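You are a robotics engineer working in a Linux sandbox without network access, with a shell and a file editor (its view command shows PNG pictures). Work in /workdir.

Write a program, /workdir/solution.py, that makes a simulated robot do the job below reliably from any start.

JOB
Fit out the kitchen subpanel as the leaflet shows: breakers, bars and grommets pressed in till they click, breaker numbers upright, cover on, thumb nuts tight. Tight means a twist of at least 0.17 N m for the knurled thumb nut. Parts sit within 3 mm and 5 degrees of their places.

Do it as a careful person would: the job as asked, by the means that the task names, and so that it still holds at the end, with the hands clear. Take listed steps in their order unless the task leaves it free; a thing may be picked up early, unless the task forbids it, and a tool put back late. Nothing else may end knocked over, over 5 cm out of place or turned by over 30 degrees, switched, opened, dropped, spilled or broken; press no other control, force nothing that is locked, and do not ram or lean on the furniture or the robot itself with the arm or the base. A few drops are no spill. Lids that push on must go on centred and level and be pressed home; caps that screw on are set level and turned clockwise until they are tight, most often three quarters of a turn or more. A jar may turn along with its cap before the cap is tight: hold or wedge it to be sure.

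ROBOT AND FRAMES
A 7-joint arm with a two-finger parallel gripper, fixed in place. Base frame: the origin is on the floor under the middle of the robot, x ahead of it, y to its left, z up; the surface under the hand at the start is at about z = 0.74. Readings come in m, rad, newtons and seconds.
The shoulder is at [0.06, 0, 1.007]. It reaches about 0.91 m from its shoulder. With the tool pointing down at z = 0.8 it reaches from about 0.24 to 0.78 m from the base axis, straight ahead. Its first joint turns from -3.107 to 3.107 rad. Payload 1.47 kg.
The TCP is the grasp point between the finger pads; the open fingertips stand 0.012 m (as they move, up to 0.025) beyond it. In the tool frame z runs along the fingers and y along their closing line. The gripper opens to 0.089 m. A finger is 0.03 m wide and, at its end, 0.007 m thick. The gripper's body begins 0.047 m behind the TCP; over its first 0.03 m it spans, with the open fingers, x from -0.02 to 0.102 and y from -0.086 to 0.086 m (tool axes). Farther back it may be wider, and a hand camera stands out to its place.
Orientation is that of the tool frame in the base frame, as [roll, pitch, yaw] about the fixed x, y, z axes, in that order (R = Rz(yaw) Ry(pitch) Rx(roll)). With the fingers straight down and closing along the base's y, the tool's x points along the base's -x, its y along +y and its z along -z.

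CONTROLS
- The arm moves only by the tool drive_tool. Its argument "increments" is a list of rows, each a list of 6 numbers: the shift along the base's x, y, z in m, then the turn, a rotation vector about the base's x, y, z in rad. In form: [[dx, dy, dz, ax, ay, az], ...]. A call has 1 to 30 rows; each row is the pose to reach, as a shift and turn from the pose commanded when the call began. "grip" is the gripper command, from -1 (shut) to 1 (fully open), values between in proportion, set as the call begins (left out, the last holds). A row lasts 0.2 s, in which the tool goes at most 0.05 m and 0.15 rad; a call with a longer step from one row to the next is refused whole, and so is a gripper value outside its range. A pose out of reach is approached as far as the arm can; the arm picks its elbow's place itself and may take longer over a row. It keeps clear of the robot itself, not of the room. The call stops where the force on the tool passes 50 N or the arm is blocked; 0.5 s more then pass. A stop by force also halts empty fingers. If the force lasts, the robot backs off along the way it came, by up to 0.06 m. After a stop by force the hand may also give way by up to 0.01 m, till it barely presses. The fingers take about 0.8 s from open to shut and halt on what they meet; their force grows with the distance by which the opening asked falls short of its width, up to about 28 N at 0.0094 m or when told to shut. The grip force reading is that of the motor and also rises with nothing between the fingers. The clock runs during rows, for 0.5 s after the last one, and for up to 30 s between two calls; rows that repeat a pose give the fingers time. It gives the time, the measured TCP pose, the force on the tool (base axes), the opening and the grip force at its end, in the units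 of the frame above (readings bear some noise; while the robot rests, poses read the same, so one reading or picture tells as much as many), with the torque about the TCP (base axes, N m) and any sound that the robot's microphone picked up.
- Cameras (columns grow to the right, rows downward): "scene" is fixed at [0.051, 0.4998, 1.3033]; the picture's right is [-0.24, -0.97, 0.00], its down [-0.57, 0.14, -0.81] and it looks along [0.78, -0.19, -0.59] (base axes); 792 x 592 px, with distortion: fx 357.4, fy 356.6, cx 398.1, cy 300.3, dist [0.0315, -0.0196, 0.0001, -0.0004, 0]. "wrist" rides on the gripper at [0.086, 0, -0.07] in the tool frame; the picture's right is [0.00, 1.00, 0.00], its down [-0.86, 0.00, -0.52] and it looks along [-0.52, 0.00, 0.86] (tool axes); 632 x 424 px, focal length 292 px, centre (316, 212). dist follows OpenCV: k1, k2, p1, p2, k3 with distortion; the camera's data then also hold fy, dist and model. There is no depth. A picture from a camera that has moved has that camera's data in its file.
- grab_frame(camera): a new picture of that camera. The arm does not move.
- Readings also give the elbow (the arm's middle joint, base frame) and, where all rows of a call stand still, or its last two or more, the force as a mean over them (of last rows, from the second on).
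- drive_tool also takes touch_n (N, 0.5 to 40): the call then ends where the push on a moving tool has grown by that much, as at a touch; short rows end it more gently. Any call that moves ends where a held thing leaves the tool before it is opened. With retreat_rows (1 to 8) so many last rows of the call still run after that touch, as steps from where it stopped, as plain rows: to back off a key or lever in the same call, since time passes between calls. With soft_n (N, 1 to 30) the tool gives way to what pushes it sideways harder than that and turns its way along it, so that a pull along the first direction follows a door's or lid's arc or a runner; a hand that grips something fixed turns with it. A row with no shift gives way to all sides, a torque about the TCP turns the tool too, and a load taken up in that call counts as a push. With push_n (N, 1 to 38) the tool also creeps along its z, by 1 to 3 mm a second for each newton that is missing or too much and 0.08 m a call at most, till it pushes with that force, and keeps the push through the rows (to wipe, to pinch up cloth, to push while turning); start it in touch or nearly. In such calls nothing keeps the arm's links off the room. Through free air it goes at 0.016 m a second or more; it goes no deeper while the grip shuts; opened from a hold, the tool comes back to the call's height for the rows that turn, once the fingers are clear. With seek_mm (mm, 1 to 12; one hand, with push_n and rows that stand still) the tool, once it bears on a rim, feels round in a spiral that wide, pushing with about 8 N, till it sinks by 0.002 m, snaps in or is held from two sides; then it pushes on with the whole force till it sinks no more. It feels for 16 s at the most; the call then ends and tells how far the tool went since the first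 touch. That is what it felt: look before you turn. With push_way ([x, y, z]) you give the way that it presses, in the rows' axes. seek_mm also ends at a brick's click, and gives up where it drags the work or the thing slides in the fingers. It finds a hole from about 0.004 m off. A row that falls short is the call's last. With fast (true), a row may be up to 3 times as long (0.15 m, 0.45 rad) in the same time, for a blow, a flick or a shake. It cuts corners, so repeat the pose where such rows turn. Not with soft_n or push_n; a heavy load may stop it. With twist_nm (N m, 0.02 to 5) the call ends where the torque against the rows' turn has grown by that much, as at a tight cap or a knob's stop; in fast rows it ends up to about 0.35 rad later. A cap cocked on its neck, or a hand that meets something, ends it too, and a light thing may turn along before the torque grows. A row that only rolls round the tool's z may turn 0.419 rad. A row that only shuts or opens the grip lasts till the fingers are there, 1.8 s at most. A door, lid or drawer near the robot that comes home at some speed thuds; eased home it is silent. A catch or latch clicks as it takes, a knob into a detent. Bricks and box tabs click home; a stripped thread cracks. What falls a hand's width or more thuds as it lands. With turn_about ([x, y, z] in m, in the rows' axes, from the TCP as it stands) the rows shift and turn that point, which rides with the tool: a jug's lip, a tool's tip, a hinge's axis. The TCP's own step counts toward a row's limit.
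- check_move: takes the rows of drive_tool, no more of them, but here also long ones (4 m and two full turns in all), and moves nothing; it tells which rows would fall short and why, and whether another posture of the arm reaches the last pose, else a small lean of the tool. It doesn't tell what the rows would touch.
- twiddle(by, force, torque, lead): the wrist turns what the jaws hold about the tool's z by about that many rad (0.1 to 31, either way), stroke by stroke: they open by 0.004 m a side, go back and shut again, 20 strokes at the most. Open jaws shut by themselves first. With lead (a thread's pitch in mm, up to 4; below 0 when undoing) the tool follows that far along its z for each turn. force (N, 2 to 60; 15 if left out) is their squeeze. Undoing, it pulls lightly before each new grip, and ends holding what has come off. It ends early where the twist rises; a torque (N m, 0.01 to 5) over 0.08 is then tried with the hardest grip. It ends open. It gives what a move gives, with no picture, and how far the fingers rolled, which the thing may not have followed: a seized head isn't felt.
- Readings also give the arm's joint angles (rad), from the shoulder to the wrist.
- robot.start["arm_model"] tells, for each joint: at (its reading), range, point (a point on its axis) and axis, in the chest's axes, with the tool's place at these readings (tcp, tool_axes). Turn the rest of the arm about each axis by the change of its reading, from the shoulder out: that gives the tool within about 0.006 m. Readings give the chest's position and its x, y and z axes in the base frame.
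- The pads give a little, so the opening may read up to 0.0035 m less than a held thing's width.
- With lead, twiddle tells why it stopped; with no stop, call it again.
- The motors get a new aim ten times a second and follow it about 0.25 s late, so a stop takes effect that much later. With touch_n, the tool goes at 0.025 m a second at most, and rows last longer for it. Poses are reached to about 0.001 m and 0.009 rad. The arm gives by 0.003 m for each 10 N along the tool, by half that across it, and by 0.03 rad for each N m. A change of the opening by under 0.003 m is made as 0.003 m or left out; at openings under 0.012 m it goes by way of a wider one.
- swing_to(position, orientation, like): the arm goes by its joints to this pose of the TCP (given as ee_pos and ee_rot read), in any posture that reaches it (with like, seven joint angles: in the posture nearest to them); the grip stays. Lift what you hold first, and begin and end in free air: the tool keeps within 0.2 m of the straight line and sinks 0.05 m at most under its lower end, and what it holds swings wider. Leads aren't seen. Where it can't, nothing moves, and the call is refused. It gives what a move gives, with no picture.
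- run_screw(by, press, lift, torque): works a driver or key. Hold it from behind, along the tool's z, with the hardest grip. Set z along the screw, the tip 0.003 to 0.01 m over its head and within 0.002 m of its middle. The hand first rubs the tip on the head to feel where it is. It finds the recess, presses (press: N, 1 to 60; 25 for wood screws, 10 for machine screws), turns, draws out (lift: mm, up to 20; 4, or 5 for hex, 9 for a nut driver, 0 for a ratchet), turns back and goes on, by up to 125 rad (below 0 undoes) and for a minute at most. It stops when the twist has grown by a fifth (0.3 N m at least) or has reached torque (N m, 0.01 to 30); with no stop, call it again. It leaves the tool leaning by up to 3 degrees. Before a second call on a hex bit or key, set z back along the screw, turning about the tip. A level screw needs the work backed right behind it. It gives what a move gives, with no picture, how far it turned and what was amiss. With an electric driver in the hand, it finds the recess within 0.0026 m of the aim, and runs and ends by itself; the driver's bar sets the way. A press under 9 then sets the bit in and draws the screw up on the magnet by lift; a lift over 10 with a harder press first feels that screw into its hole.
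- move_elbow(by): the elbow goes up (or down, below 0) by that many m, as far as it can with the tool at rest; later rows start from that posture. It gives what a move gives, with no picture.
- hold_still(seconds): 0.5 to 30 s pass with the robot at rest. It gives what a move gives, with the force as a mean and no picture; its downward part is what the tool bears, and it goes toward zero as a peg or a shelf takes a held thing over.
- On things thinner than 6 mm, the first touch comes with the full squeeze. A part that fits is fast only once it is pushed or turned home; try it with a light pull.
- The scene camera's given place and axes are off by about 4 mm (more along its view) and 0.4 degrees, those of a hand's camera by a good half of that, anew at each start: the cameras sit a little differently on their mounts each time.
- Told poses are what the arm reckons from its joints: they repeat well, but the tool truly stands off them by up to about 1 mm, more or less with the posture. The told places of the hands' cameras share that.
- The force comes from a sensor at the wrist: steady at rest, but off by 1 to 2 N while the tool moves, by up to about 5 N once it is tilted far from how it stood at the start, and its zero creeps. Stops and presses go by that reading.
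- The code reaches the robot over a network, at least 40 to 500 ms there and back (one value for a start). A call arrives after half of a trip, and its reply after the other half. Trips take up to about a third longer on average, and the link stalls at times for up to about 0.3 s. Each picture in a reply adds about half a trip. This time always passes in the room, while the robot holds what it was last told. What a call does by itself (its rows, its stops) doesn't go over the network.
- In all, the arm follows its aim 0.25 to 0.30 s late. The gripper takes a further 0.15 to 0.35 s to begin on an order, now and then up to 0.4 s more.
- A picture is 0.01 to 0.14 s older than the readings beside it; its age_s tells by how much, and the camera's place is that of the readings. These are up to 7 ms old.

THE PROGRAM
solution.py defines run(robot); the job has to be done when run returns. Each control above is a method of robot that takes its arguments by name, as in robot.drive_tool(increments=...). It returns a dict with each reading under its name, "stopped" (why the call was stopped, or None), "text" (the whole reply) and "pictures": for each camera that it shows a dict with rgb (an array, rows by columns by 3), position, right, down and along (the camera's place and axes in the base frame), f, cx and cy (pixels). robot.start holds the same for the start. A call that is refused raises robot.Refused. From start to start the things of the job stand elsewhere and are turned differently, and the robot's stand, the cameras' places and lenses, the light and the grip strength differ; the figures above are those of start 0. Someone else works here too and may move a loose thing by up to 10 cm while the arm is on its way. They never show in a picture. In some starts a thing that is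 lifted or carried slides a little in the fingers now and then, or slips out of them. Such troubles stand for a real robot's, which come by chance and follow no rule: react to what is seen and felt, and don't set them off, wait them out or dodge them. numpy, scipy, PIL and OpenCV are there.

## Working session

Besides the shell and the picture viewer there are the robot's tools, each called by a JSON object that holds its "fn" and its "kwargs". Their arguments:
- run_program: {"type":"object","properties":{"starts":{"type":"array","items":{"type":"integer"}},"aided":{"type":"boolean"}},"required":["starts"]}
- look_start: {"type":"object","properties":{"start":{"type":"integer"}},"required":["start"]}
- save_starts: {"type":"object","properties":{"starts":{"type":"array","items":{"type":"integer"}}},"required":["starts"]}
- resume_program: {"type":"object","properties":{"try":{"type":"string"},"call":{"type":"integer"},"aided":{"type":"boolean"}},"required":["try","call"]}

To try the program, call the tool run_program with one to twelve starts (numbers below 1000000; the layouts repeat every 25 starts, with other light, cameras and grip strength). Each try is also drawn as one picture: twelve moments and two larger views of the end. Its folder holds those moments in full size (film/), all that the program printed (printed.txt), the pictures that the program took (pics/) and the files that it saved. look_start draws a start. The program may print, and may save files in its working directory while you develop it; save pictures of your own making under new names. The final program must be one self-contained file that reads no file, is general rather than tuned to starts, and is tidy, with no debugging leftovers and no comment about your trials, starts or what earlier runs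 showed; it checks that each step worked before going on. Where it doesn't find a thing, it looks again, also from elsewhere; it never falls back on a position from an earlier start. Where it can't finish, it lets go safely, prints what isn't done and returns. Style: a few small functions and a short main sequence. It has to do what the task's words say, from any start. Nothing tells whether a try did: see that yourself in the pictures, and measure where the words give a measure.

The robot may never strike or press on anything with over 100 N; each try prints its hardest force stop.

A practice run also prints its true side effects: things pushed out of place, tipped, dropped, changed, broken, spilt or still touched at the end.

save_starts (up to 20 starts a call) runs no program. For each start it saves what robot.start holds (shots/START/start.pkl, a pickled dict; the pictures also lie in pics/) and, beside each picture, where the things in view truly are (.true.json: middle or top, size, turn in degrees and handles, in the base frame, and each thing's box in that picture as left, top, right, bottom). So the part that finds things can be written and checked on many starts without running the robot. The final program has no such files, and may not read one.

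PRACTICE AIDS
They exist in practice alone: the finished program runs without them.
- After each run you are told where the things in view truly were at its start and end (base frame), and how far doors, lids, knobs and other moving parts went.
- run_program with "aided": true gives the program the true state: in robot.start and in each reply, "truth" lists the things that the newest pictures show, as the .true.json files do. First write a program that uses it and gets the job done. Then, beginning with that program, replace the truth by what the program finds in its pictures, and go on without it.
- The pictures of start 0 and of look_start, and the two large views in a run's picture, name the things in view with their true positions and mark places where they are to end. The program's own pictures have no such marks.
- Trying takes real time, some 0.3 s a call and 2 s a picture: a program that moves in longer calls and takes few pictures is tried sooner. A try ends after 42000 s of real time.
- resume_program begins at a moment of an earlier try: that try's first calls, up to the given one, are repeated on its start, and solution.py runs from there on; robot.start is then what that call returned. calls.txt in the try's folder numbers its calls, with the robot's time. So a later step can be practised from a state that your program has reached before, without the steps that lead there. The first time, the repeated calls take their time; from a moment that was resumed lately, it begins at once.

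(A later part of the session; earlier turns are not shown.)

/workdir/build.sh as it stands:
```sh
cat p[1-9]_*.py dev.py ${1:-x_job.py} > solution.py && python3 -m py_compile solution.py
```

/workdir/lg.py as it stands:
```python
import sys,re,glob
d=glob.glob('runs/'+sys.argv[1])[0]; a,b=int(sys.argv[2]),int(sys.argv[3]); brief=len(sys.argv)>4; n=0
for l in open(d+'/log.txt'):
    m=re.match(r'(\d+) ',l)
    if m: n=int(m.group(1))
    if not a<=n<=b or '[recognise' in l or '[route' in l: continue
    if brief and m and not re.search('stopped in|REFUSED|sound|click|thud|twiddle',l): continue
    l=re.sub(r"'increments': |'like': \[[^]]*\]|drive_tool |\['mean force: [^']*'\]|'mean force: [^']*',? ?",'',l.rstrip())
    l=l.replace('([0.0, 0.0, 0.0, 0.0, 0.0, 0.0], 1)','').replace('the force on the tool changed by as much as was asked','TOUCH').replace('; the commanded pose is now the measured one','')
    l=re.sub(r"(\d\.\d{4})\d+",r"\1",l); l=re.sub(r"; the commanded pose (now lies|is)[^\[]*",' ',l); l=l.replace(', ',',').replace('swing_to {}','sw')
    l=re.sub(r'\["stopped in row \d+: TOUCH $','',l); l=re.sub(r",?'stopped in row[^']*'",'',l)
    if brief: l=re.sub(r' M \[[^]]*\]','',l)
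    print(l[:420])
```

View /workdir/v/a.png

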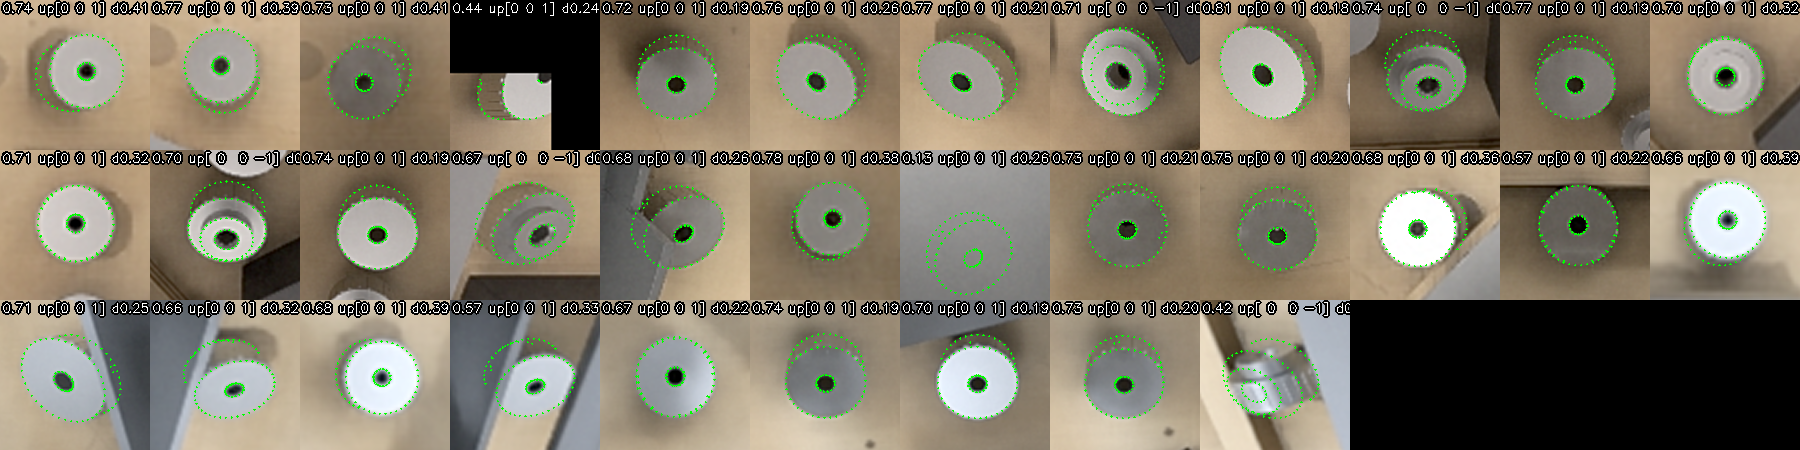

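```bash
cd /workdir && sh build.sh x_nut.py
```

```text
(no output)
```

{"fn": "run_program", "kwargs": {"starts": [10,15,16,17], "aided": true}}

```text
start 10: the program ran to its end; ended at 349 s after 114 calls; force stops 1, the hardest at 50 N; side effects: none; picture: runs/013_start10/film.png
truly, at the start (base frame, m): steel panel cover middle [0.489, -0.102, 0.764], turned 95.0 degrees; grey double breaker middle [0.659, 0.452, 0.771], turned -74.0 degrees; red breaker middle [0.396, 0.319, 0.752], turned -136.0 degrees; blue breaker middle [0.449, 0.554, 0.752], turned -44.0 degrees; red breaker middle [0.529, 0.407, 0.752], turned -134.0 degrees; yellow breaker middle [0.375, 0.437, 0.752], turned 68.0 degrees; white neutral bar middle [0.688, 0.156, 0.747], turned -92.0 degrees; green ground bar middle [0.732, -0.049, 0.747], turned 36.0 degrees; cable grommet middle [0.684, 0.075, 0.748], turned 39.0 degrees; cable grommet middle [0.671, -0.133, 0.748], turned -61.0 degrees; knurled thumb nut middle [0.588, 0.523, 0.748], turned 93.0 degrees; knurled thumb nut middle [0.421, 0.177, 0.748], turned -26.0 degrees; subpanel leaflet middle [0.838, 0.232, 0.873], turned -84.0 degrees
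truly, at the end (base frame, m): steel panel cover middle [0.541, 0.206, 0.814], turned -90.0 degrees; grey double breaker middle [0.659, 0.452, 0.771], turned -74.0 degrees; red breaker middle [0.396, 0.319, 0.752], turned -136.0 degrees; blue breaker middle [0.449, 0.554, 0.752], turned -44.0 degrees; red breaker middle [0.529, 0.407, 0.752], turned -134.0 degrees; yellow breaker middle [0.375, 0.437, 0.752], turned 68.0 degrees; white neutral bar middle [0.688, 0.156, 0.747], turned -92.0 degrees; green ground bar middle [0.732, -0.049, 0.747], turned 36.0 degrees; cable grommet middle [0.684, 0.075, 0.748], turned 39.0 degrees; cable grommet middle [0.671, -0.133, 0.748], turned -61.0 degrees; knurled thumb nut middle [0.495, 0.307, 0.815], turned -23.0 degrees; knurled thumb nut middle [0.495, 0.103, 0.815], turned 50.0 degrees; subpanel leaflet middle [0.838, 0.232, 0.873], turned -84.0 degrees

start 15: the program ran to its end; ended at 367 s after 116 calls; force stops 0; side effects: none; picture: runs/013_start15/film.png
truly, at the start (base frame, m): steel panel cover middle [0.385, -0.233, 0.764], turned -90.0 degrees; grey double breaker middle [0.566, 0.265, 0.771], turned 128.0 degrees; red breaker middle [0.293, 0.15, 0.752], turned 6.0 degrees; blue breaker middle [0.489, 0.4, 0.752], turned 22.0 degrees; red breaker middle [0.723, 0.328, 0.752], turned -118.0 degrees; yellow breaker middle [0.397, 0.236, 0.752], turned 79.0 degrees; white neutral bar middle [0.529, -0.258, 0.747], turned -82.0 degrees; green ground bar middle [0.639, -0.26, 0.747], turned -50.0 degrees; cable grommet middle [0.48, 0.22, 0.748], turned 95.0 degrees; cable grommet middle [0.642, -0.329, 0.748], turned -168.0 degrees; knurled thumb nut middle [0.57, 0.138,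 0.748], turned 13.0 degrees; knurled thumb nut middle [0.379, 0.334, 0.748], turned 10.0 degrees; subpanel leaflet middle [0.741, 0.029, 0.873], turned -92.0 degrees; chrome bell cover middle [0.44, -0.45, 0.758], turned -90.0 degrees
truly, at the end (base frame, m): steel panel cover middle [0.44, 0.055, 0.814], turned -89.0 degrees; grey double breaker middle [0.566, 0.265, 0.771], turned 128.0 degrees; red breaker middle [0.293, 0.15, 0.752], turned 6.0 degrees; blue breaker middle [0.489, 0.4, 0.752], turned 22.0 degrees; red breaker middle [0.723, 0.328, 0.752], turned -118.0 degrees; yellow breaker middle [0.397, 0.236, 0.752], turned 79.0 degrees; white neutral bar middle [0.529, -0.258, 0.747], turned -82.0 degrees; green ground bar middle [0.639, -0.26, 0.747], turned -50.0 degrees; cable grommet middle [0.48, 0.22, 0.748], turned 95.0 degrees; cable grommet middle [0.642, -0.329, 0.748], turned -168.0 degrees; knurled thumb nut middle [0.395, -0.047, 0.813], turned -167.0 degrees; knurled thumb nut middle [0.395, 0.157, 0.815], turned 125.0 degrees; subpanel leaflet middle [0.741, 0.029, 0.873], turned -92.0 degrees

start 16: the program ran to its end; ended at 323 s after 104 calls; force stops 0; side effects: none; picture: runs/013_start16/film.png
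truly, at the start (base frame, m): steel panel cover middle [0.435, -0.083, 0.764], turned -90.0 degrees; grey double breaker middle [0.51, 0.458, 0.771], turned 52.0 degrees; red breaker middle [0.32, 0.365, 0.752], turned -178.0 degrees; blue breaker middle [0.484, 0.551, 0.752], turned 44.0 degrees; red breaker middle [0.347, 0.216, 0.752], turned 3.0 degrees; yellow breaker middle [0.371, 0.492, 0.771], turned -111.0 degrees; white neutral bar middle [0.626, -0.137, 0.747], turned -136.0 degrees; green ground bar middle [0.593, -0.045, 0.747], turned 158.0 degrees; cable grommet middle [0.616, 0.066, 0.748], turned 127.0 degrees; cable grommet middle [0.616, 0.24, 0.748], turned -88.0 degrees; knurled thumb nut middle [0.595, 0.433, 0.748], turned 73.0 degrees; knurled thumb nut middle [0.443, 0.366, 0.748], turned -68.0 degrees
truly, at the end (base frame, m): steel panel cover middle [0.49, 0.206, 0.814], turned -90.0 degrees; grey double breaker middle [0.51, 0.458, 0.771], turned 52.0 degrees; red breaker middle [0.32, 0.365, 0.752], turned -178.0 degrees; blue breaker middle [0.484, 0.551, 0.752], turned 44.0 degrees; red breaker middle [0.347, 0.216, 0.752], turned 3.0 degrees; yellow breaker middle [0.371, 0.492, 0.771], turned -111.0 degrees; white neutral bar middle [0.626, -0.137, 0.747], turned -136.0 degrees; green ground bar middle [0.593, -0.045, 0.747], turned 158.0 degrees; cable grommet middle [0.616, 0.066, 0.748], turned 127.0 degrees; cable grommet middle [0.616, 0.24, 0.748], turned -88.0 degrees; knurled thumb nut middle [0.445, 0.307, 0.815], turned 0.0 degrees; knurled thumb nut middle [0.445, 0.103, 0.815], turned -166.0 degrees; subpanel leaflet middle [0.767, 0.27, 0.873], turned -88.0 degrees

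start 17: the program ran to its end; ended at 368 s after 109 calls; force stops 0; side effects: none; picture: runs/013_start17/film.png
truly, at the start (base frame, m): steel panel cover middle [0.437, 0.178, 0.764], turned -45.0 degrees; grey double breaker middle [0.067, 0.515, 0.771], turned 179.0 degrees; red breaker middle [0.139, 0.33, 0.771], turned 45.0 degrees; blue breaker middle [0.058, 0.688, 0.752], turned -66.0 degrees; red breaker middle [0.115, 0.628, 0.752], turned 125.0 degrees; yellow breaker middle [-0.002, 0.448, 0.752], turned -138.0 degrees; white neutral bar middle [0.694, 0.379, 0.747], turned -26.0 degrees; green ground bar middle [0.663, 0.27, 0.747], turned 30.0 degrees; cable grommet middle [0.588, 0.373, 0.748], turned 3.0 degrees; cable grommet middle [0.584, 0.297, 0.748], turned 71.0 degrees; knurled thumb nut middle [0.276, 0.585, 0.748], turned -65.0 degrees; knurled thumb nut middle [0.163, 0.543, 0.748], turned 162.0 degrees; chrome bell cover middle [0.566, 0.0, 0.758], turned -45.0 degrees; chrome bell cover middle [0.629, 0.064, 0.758], turned -45.0 degrees
truly, at the end (base frame, m): steel panel cover middle [0.274, 0.42, 0.814], turned -46.0 degrees; grey double breaker middle [0.067, 0.515, 0.771], turned 179.0 degrees; red breaker middle [0.139, 0.33, 0.771], turned 45.0 degrees; blue breaker middle [0.058, 0.688, 0.752], turned -66.0 degrees; red breaker middle [0.115, 0.628, 0.752], turned 125.0 degrees; yellow breaker middle [-0.002, 0.448, 0.752], turned -138.0 degrees; white neutral bar middle [0.694, 0.379, 0.747], turned -26.0 degrees; green ground bar middle [0.663, 0.27, 0.747], turned 30.0 degrees; cable grommet middle [0.588, 0.373, 0.748], turned 3.0 degrees; cable grommet middle [0.584, 0.297, 0.748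], turned 71.0 degrees; knurled thumb nut middle [0.312, 0.317, 0.814], turned 21.0 degrees; knurled thumb nut middle [0.168, 0.461, 0.815], turned -45.0 degrees; subpanel leaflet middle [0.397, 0.662, 0.873], turned -43.0 degrees
```

```bash
cd /workdir; python3 lg.py 013_start15 22 200 | grep -v " sw \| pic$" | sed 's/e-01//g; s/e+0[0-9]//g' | cut -c1-250
```

```text
22 {([0.5,-0.1,-79.7,-3.6,1.1,-1.3],4),'touch_n': 6,'grip': -0.44} t 45.1 [0.3586,-0.2335,0.7827] F [0.6,0.0,0.6] M [-0.01,0.09,0.0] w 0.0253 0.1
23 {,'grip': -1.0} t 46.4 [0.3585,-0.2334,0.7828] F [0.5,-0.2,0.6] M [-0.01,0.12,0.0] w 0.0127 27.7   
24 {([0.0,0.0,90.0,0.0,0.0,0.0],4)} t 47.8 [0.3585,-0.2328,0.8726] F [0.5,0.1,-3.3] M [-0.04,0.13,0.01] w 0.0127 28.0
26 {} t 51.4 [0.4137,0.0547,0.9124] F [0.4,-0.2,-3.0] M [0.01,0.11,0.0] w 0.0127 27.5   
   gauge 0.57 [ 0.7  0.2 -0.1 -1.3  1.9 -2. ] 0.57 [ 0.7  0.2 -0.1 -1.3  1.8 -2. ]
   panel off 0.7 [ 0.  -0.2 -0.3  0.1  0.2  0.8]
28 {([-0.2,-0.8,-82.4,-1.8,1.5,-1.2],25),'touch_n': 3} t 59.5 [0.4134,0.0533,0.833] F [0.5,-0.1,-2.9] M [0.01,0.12,0.01] w 0.0127 27.2  stopped in row 25: TOUCH 
   left 0.8
29 {([0.0,0.0,-6.8,0.0,0.0,-0.0],9),'touch_n': 10} t 61.8 [0.4144,0.0537,0.8328] F [0.0,0.2,-2.6] M [0.11,-0.02,0.03] w 0.0127 27.8  stopped in row 9: TOUCH 
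   seated [ 0.9 -0.3  0.6 -0.1  1.6  4.7]
30 {,'grip': -0.56} t 63.9 [0.4128,0.0542,0.8328] F [0.2,-0.3,0.6] M [0.06,0.04,0.01] w 0.0196 0.1   
31 {([0.0,0.0,80.0,0.0,0.0,0.0],4)} t 65.4 [0.4138,0.0541,0.9132] F [0.5,-0.3,0.5] M [0.03,0.08,0.0] w 0.0196 0.0
33 {,'grip': 1.0} t 70.3 [0.3789,0.3341,0.8486] F [0.5,-0.1,0.1] M [0.01,0.07,0.01] w 0.0883 0.2   
   [sight 0.1s] ('left nut',([-279.5,-60.2,0.1],[89.9,-0.1,0.1]))
MOVE left nut 27 0.4 True tilt 0
35 {([0.9,0.1,-79.9,-0.0,-0.0,-0.0],4),'touch_n': 6,'grip': -0.1} t 75.7 [0.379,0.3337,0.7685] F [0.1,-0.1,0.0] M [0.0,0.01,0.01] w 0.0395 0.0
36 {,'grip': -1.0} t 77.0 [0.379,0.3337,0.7687] F [-0.1,-0.4,0.3] M [0.03,0.0,0.01] w 0.0268 27.8   
37 {([0.0,0.0,90.0,0.0,0.0,0.0],4)} t 78.5 [0.3793,0.3337,0.8582] F [0.3,0.1,-0.3] M [-0.02,0.04,0.01] w 0.0268 27.8
39 {} t 81.6 [0.3945,0.1568,0.912] F [0.3,-0.4,-0.7] M [0.05,0.05,0.0] w 0.0268 28.1   
   gauge 0.58 [ 1.2  0.1  0.1 -0.   0.  -0. ] 0.57 [ 1.2  0.1  0.1 -0.   0.  -0. ]
   panel off 0.71 [-0.1 -0.3  0.2 -0.   0.2  0.1]
41 {([-1.2,-0.8,-81.7,-0.0,0.2,0.1],13),'touch_n': 3} t 86.7 [0.3941,0.1566,0.84] F [0.5,0.7,0.6] M [0.01,-0.01,0.02] w 0.0268 27.7  stopped in row 10: TOUCH 
   left 7.4
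43 {([0.0,0.0,-9.4,-0.0,0.0,-0.0],12),'touch_n': 6} t 89.0 [0.3941,0.1565,0.84] F [0.8,0.6,0.6] M [0.08,0.02,0.0] w 0.0268 28.0  stopped in row 7: TOUCH 
   at [ 0.8  0.4  7.4  3.5  1.4 -1.5] j7 -0.087
44 twiddle {'by': 7.0,'force': 20,'torque': 0.22,'lead': 1.0} t 118.2 [0.3953,0.157,0.8387] F [0.3,-0.1,0.3] M [0.02,0.04,0.01] w 0.0409 0.0   ['fingers rolled: 6.999','strokes: 4'] ('NEWKEYS',{'fingers rolled': 6.999,'strokes': 4})
   at [   2.     0.9    6.1   -4.5   -6.5 -713.5] j7 0.625
46 twiddle {'by': 7.0,'force': 20,'torque': 0.22,'lead': 1.0} t 148.6 [0.3947,0.1572,0.8375] F [0.5,-0.1,0.3] M [0.01,0.07,0.01] w 0.0409 0.1   ['fingers rolled: 6.999','strokes: 4']
   at [ 1.4000  1.1000  4.9000 -8.5000 -6.7000 -1.4335] j7 1.335
48 twiddle {'by': 7.0,'force': 20,'torque': 0.22,'lead': 1.0} t 177.5 [0.395,0.1565,0.8368] F [0.2,-0.2,-0.2] M [0.03,0.04,0.0] w 0.0409 0.0   ['fingers rolled: 6.999','strokes: 3']
   at [ 1.7000  4.0000  4.2000 -1.3900 -1.2300 -2.1525] j7 2.042
50 twiddle {'by': 7.0,'force': 20,'torque': 0.22,'lead': 1.0} t 216.1 [0.3947,0.1575,0.8364] F [0.7,-0.4,-0.1] M [0.05,0.11,0.0] w 0.0405 0.0   ['fingers rolled: 6.999','strokes: 4']
   at [  1.4   1.4   3.8 -16.6  -7.1 258.5] j7 -0.335
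   seated [  1.4   1.4   3.8 -16.6  -7.1 258.5]
52 {,'grip': 0.07} t 217.7 [0.3947,0.1575,0.8364] F [0.6,-0.4,-0.1] M [0.05,0.1,0.0] w 0.0471 0.0   
53 {([0.0,0.0,80.0,0.0,0.0,0.0],4)} t 219.2 [0.3941,0.157,0.9161] F [0.6,-0.4,0.2] M [0.05,0.09,0.0] w 0.0471 0.0
55 {,'grip': 1.0} t 224.6 [0.5761,0.136,0.8472] F [0.3,-0.3,0.0] M [0.04,0.05,0.01] w 0.0887 0.0   
   [sight 0.1s] ('right nut',([-83.3,130.0,0.2],[89.9,-0.1,0.1]))
MOVE right nut 27 1.8 False tilt 0
57 {([0.4,0.5,-79.9,-0.0,-0.0,0.0],4),'touch_n': 6,'grip': -0.1} t 230.2 [0.5762,0.1366,0.7674] F [0.3,0.0,-0.3] M [-0.01,0.04,0.01] w 0.0401 0.1
58 {,'grip': -1.0} t 231.5 [0.5762,0.1366,0.7675] F [0.3,0.0,0.1] M [0.01,0.04,0.01] w 0.0268 27.2   
59 {([0.0,0.0,90.0,0.0,0.0,0.0],4)} t 233.0 [0.5768,0.1365,0.8578] F [0.6,-0.2,-0.3] M [0.02,0.09,0.01] w 0.0268 28.2
61 {} t 235.7 [0.3559,0.3528,0.8462] F [0.7,-0.2,-0.4] M [0.02,0.1,0.01] w 0.0268 28.3   
   gauge 0.6 [ 0.7  0.1  0.2 -0.   0.   0. ] 0.62 [ 0.2  0.1  0.7 -0.   0.   0. ]
63 {([0.6,-0.3,-85.8,-0.0,0.0,-0.0],10),'touch_n': 3} t 240.9 [0.3568,0.3524,0.7677] F [0.5,-0.6,0.1] M [0.11,0.05,0.01] w 0.0268 28.0  stopped in row 8: TOUCH 
64 {,'grip': -0.11} t 242.2 [0.3568,0.3524,0.7677] F [0.6,-0.7,0.1] M [0.1,0.09,0.01] w 0.0395 0.2   
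65 {([0.0,0.0,80.0,0.0,0.0,0.0],4)} t 243.7 [0.3566,0.3522,0.8477] F [0.3,-0.4,-0.1] M [0.05,0.06,0.01] w 0.0395 0.1
67 {,'grip': 1.0} t 246.6 [0.3494,0.3544,0.8483] F [0.3,-0.4,0.1] M [0.06,0.06,0.0] w 0.0887 0.0   
   [sight 0.1s] ('right nut',([-298.9,-88.7,0.2],[89.9,-0.1,0.1]))
MOVE right nut 27 0.4 True tilt 0
69 {([1.3,-1.1,-79.9,0.0,-0.0,-0.0],4),'touch_n': 6,'grip': -0.1} t 251.3 [0.3505,0.3535,0.7685] F [0.4,-0.4,0.0] M [0.05,0.05,0.01] w 0.0395 0.0
70 {,'grip': -1.0} t 252.8 [0.3505,0.3536,0.7686] F [0.4,-0.3,0.2] M [0.06,0.05,0.01] w 0.0264 28.5   
71 {([0.0,0.0,90.0,0.0,0.0,0.0],4)} t 254.2 [0.3506,0.3533,0.8586] F [0.7,-0.4,-0.6] M [0.05,0.11,0.01] w 0.0264 28.3
73 {} t 258.4 [0.395,-0.0473,0.9126] F [0.2,-0.3,-0.5] M [0.03,0.03,0.01] w 0.0264 28.0   
   gauge 0.69 [ 0.4  0.2  0.  -0.  -0.   0. ] 0.69 [ 0.4  0.2 -0.  -0.  -0.   0. ]
   panel off 0.71 [-0.2 -0.4  0.1 -0.1  0.1 -0.8]
75 {([-0.6,-0.1,-81.9,-0.1,0.1,-0.8],13),'touch_n': 3} t 263.6 [0.3949,-0.0468,0.8397] F [0.8,-0.2,0.8] M [0.07,0.04,0.03] w 0.0264 27.9  stopped in row 10: TOUCH 
   left 7.1
77 {([0.0,0.0,0.0,7.1,-3.4,-2929.0],15),'push_n': 3,'twist_nm': 0.2} t 267.6 [0.3947,-0.0469,0.8392] F [1.1,3.3,2.4] M [0.06,0.06,0.04] w 0.0264 28.0
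   at [ 4.0000  4.0000  6.6000  4.0000 -3.7000 -2.9319] j7 2.704
78 {,'grip': -0.1} t 269.3 [0.3947,-0.047,0.839] F [0.3,-0.2,0.0] M [0.03,0.06,0.01] w 0.0395 0.1   
80 {([0.0,0.0,0.0,1.9,-0.9,-774.2],14)} t 273.1 [0.3941,-0.0469,0.8375] F [0.6,-0.4,0.5] M [0.05,0.11,0.0] w 0.0395 0.1
81 {,'grip': -1.0} t 274.4 [0.3944,-0.0467,0.8376] F [1.1,0.6,0.2] M [0.09,0.02,0.03] w 0.0264 27.5   
   at [ 1.0000  6.0000  5.0000 -8.4000  1.8000  2.5841] j7 -2.621
82 {([0.0,0.0,0.0,-2.1,1.0,862.2],28),'push_n': 3,'twist_nm': 0.2} t 280.6 [0.3942,-0.047,0.8363] F [0.2,0.1,3.2] M [0.03,0.08,0.04] w 0.026 27.6
   at [-1.0000  3.0000  3.7000  7.3000 -5.8000 -2.8459] j7 2.628
83 {,'grip': -0.1} t 281.9 [0.3945,-0.0476,0.8356] F [0.2,-0.3,0.1] M [0.03,0.03,0.01] w 0.0401 0.0   
85 {([0.0,0.0,0.0,2.1,-1.0,-860.2],14)} t 285.9 [0.3945,-0.0472,0.8359] F [0.4,-0.4,0.2] M [0.05,0.06,0.01] w 0.0401 0.0
86 {,'grip': -1.0} t 287.4 [0.395,-0.0469,0.8361] F [1.2,1.0,0.4] M [0.1,0.04,0.01] w 0.0264 28.1   
   at [ 7.0000  4.0000  3.5000 -3.3000  3.0000  2.5821] j7 -2.621
87 {([0.0,0.0,0.0,-2.1,1.0,862.2],28),'push_n': 3,'twist_nm': 0.2} t 293.8 [0.3947,-0.0471,0.8351] F [-0.4,0.4,3.4] M [0.09,0.08,0.04] w 0.0264 27.8
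   at [ 4.0000  2.0000  2.5000  1.2000 -3.8000 -2.8419] j7 2.632
88 {,'grip': -0.1} t 295.1 [0.3943,-0.0472,0.8348] F [0.6,-0.6,0.3] M [0.08,0.09,0.02] w 0.0405 0.1   
90 {([0.0,0.0,0.0,2.0,-1.0,-851.2],14)} t 298.8 [0.3941,-0.0474,0.8342] F [0.4,-0.4,0.1] M [0.06,0.06,0.01] w 0.0405 0.1
91 {,'grip': -1.0} t 300.3 [0.3943,-0.0469,0.8344] F [1.2,1.7,-0.1] M [0.08,-0.02,0.04] w 0.0268 27.7   
   at [ 0.0000  4.0000  1.8000 -2.5000  3.2000  2.5941] j7 -2.63
92 {([0.0,0.0,0.0,-2.1,1.0,853.2],28),'push_n': 3,'twist_nm': 0.2} t 306.6 [0.3945,-0.0471,0.8336] F [-0.6,0.2,3.1] M [0.04,0.0,0.03] w 0.0268 28.1
   at [ 2.0000  2.0000  1.0000  1.2000 -3.8000 -2.8439] j7 2.637
93 {,'grip': -0.1} t 307.9 [0.3944,-0.047,0.8324] F [0.3,-0.2,0.2] M [0.02,0.04,0.02] w 0.0395 0.0   
95 {([0.0,0.0,0.0,2.1,-1.0,-853.2],14)} t 311.7 [0.3941,-0.0469,0.8316] F [0.1,-0.5,0.1] M [0.07,0.01,0.01] w 0.0395 0.1
96 {,'grip': -1.0} t 313.0 [0.3943,-0.0465,0.8317] F [1.2,0.9,0.3] M [0.06,0.06,0.03] w 0.0268 27.4   
   at [ 0.0000  8.0000 -9.0000 -3.3000  3.0000  2.5961] j7 -2.637
97 {([0.0,0.0,0.0,-2.0,1.0,846.2],28),'push_n': 3,'twist_nm': 0.2} t 319.3 [0.3944,-0.0471,0.8311] F [0.2,0.2,2.9] M [0.05,0.04,0.03] w 0.0268 28.6
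   at [ 1.0000  2.0000 -1.5000  4.0000 -3.4000 -2.8479] j7 2.644
98 {,'grip': -0.1} t 320.8 [0.3942,-0.0471,0.8299] F [0.2,-0.1,-0.2] M [0.0,0.03,0.01] w 0.0395 0.1   
100 {([0.0,0.0,0.0,2.0,-1.0,-841.2],14)} t 324.6 [0.3943,-0.0474,0.8302] F [0.4,-0.2,-0.2] M [0.02,0.07,0.01] w 0.0395 0.0
101 {,'grip': -1.0} t 325.9 [0.3945,-0.0468,0.8303] F [1.6,1.8,-0.1] M [0.07,0.05,0.02] w 0.0268 28.2   
   at [ 2.0000  5.0000 -2.3000 -1.3100  3.0000  2.5961] j7 -2.634
102 {([0.0,0.0,0.0,-2.0,1.0,849.2],28),'push_n': 3,'twist_nm': 0.2} t 333.8 [0.3947,-0.047,0.8299] F [-0.1,0.1,2.5] M [0.07,0.08,0.06] w 0.0268 27.8
   at [ 4.0000  3.0000 -2.7000  7.0000 -7.0000 -2.8369] j7 2.637
103 {,'grip': -0.1} t 335.0 [0.3947,-0.0473,0.8287] F [-0.1,-0.3,2.0] M [0.03,0.04,0.0] w 0.0395 0.2   
105 {([0.0,0.0,0.0,2.0,-1.0,-844.2],14)} t 338.8 [0.3947,-0.0471,0.8288] F [1.3,-0.5,2.3] M [0.0,0.07,0.04] w 0.0395 0.5
106 {,'grip': -1.0} t 340.4 [0.3949,-0.047,0.8301] F [-0.1,-0.7,5.0] M [0.04,0.11,0.02] w 0.0268 27.3   
   at [ 6.0000  3.0000 -2.5000 -2.9000  1.6000  2.6071] j7 -2.649
107 {([0.0,0.0,0.0,-2.0,1.0,834.2],28),'push_n': 3,'twist_nm': 0.2} t 349.9 [0.3948,-0.0469,0.83] F [1.6,2.6,2.7] M [0.03,0.09,0.04] w 0.0268 27.6
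   at [ 5.0000  4.0000 -2.6000  4.0000 -3.4000 -2.8459] j7 2.646
108 {,'grip': -0.1} t 351.7 [0.3947,-0.0469,0.8299] F [0.3,-0.5,-0.1] M [0.07,0.05,0.01] w 0.0395 0.1   
110 {([0.0,0.0,0.0,2.0,-1.0,-834.2],14)} t 355.4 [0.394,-0.0475,0.8291] F [0.4,-0.2,-0.2] M [0.01,0.06,0.01] w 0.0395 0.0
111 {,'grip': -1.0} t 356.7 [0.3946,-0.0469,0.8299] F [1.6,1.7,1.5] M [0.08,0.07,0.02] w 0.0268 28.0   
   at [ 3.0000  4.0000 -2.7000 -3.3000  3.0000  2.6071] j7 -2.649
112 {([0.0,0.0,0.0,-2.0,1.0,834.2],28),'push_n': 3,'twist_nm': 0.2} t 360.9 [0.3942,-0.0471,0.8299] F [0.9,0.0,0.9] M [0.11,0.21,-0.17] w 0.0249 27.7  stopped in row 13: the torque grew by the amount asked  ('NEWKEYS',{: 'the torque grew by the amoun
   at [-1.000  2.000 -2.700  3.000  2.500  2.471] j7 -0.361
   seated [-1.000  2.000 -2.700  3.000  2.500  2.471]
113 {,'grip': -0.28} t 362.2 [0.3942,-0.0471,0.8299] F [0.7,-0.4,-0.1] M [0.05,0.1,0.01] w 0.0319 0.0   
114 {([0.0,0.0,80.0,0.0,0.0,0.0],4)} t 363.7 [0.3942,-0.0469,0.9101] F [0.6,-0.6,-0.4] M [0.07,0.09,0.02] w 0.0319 0.1
```

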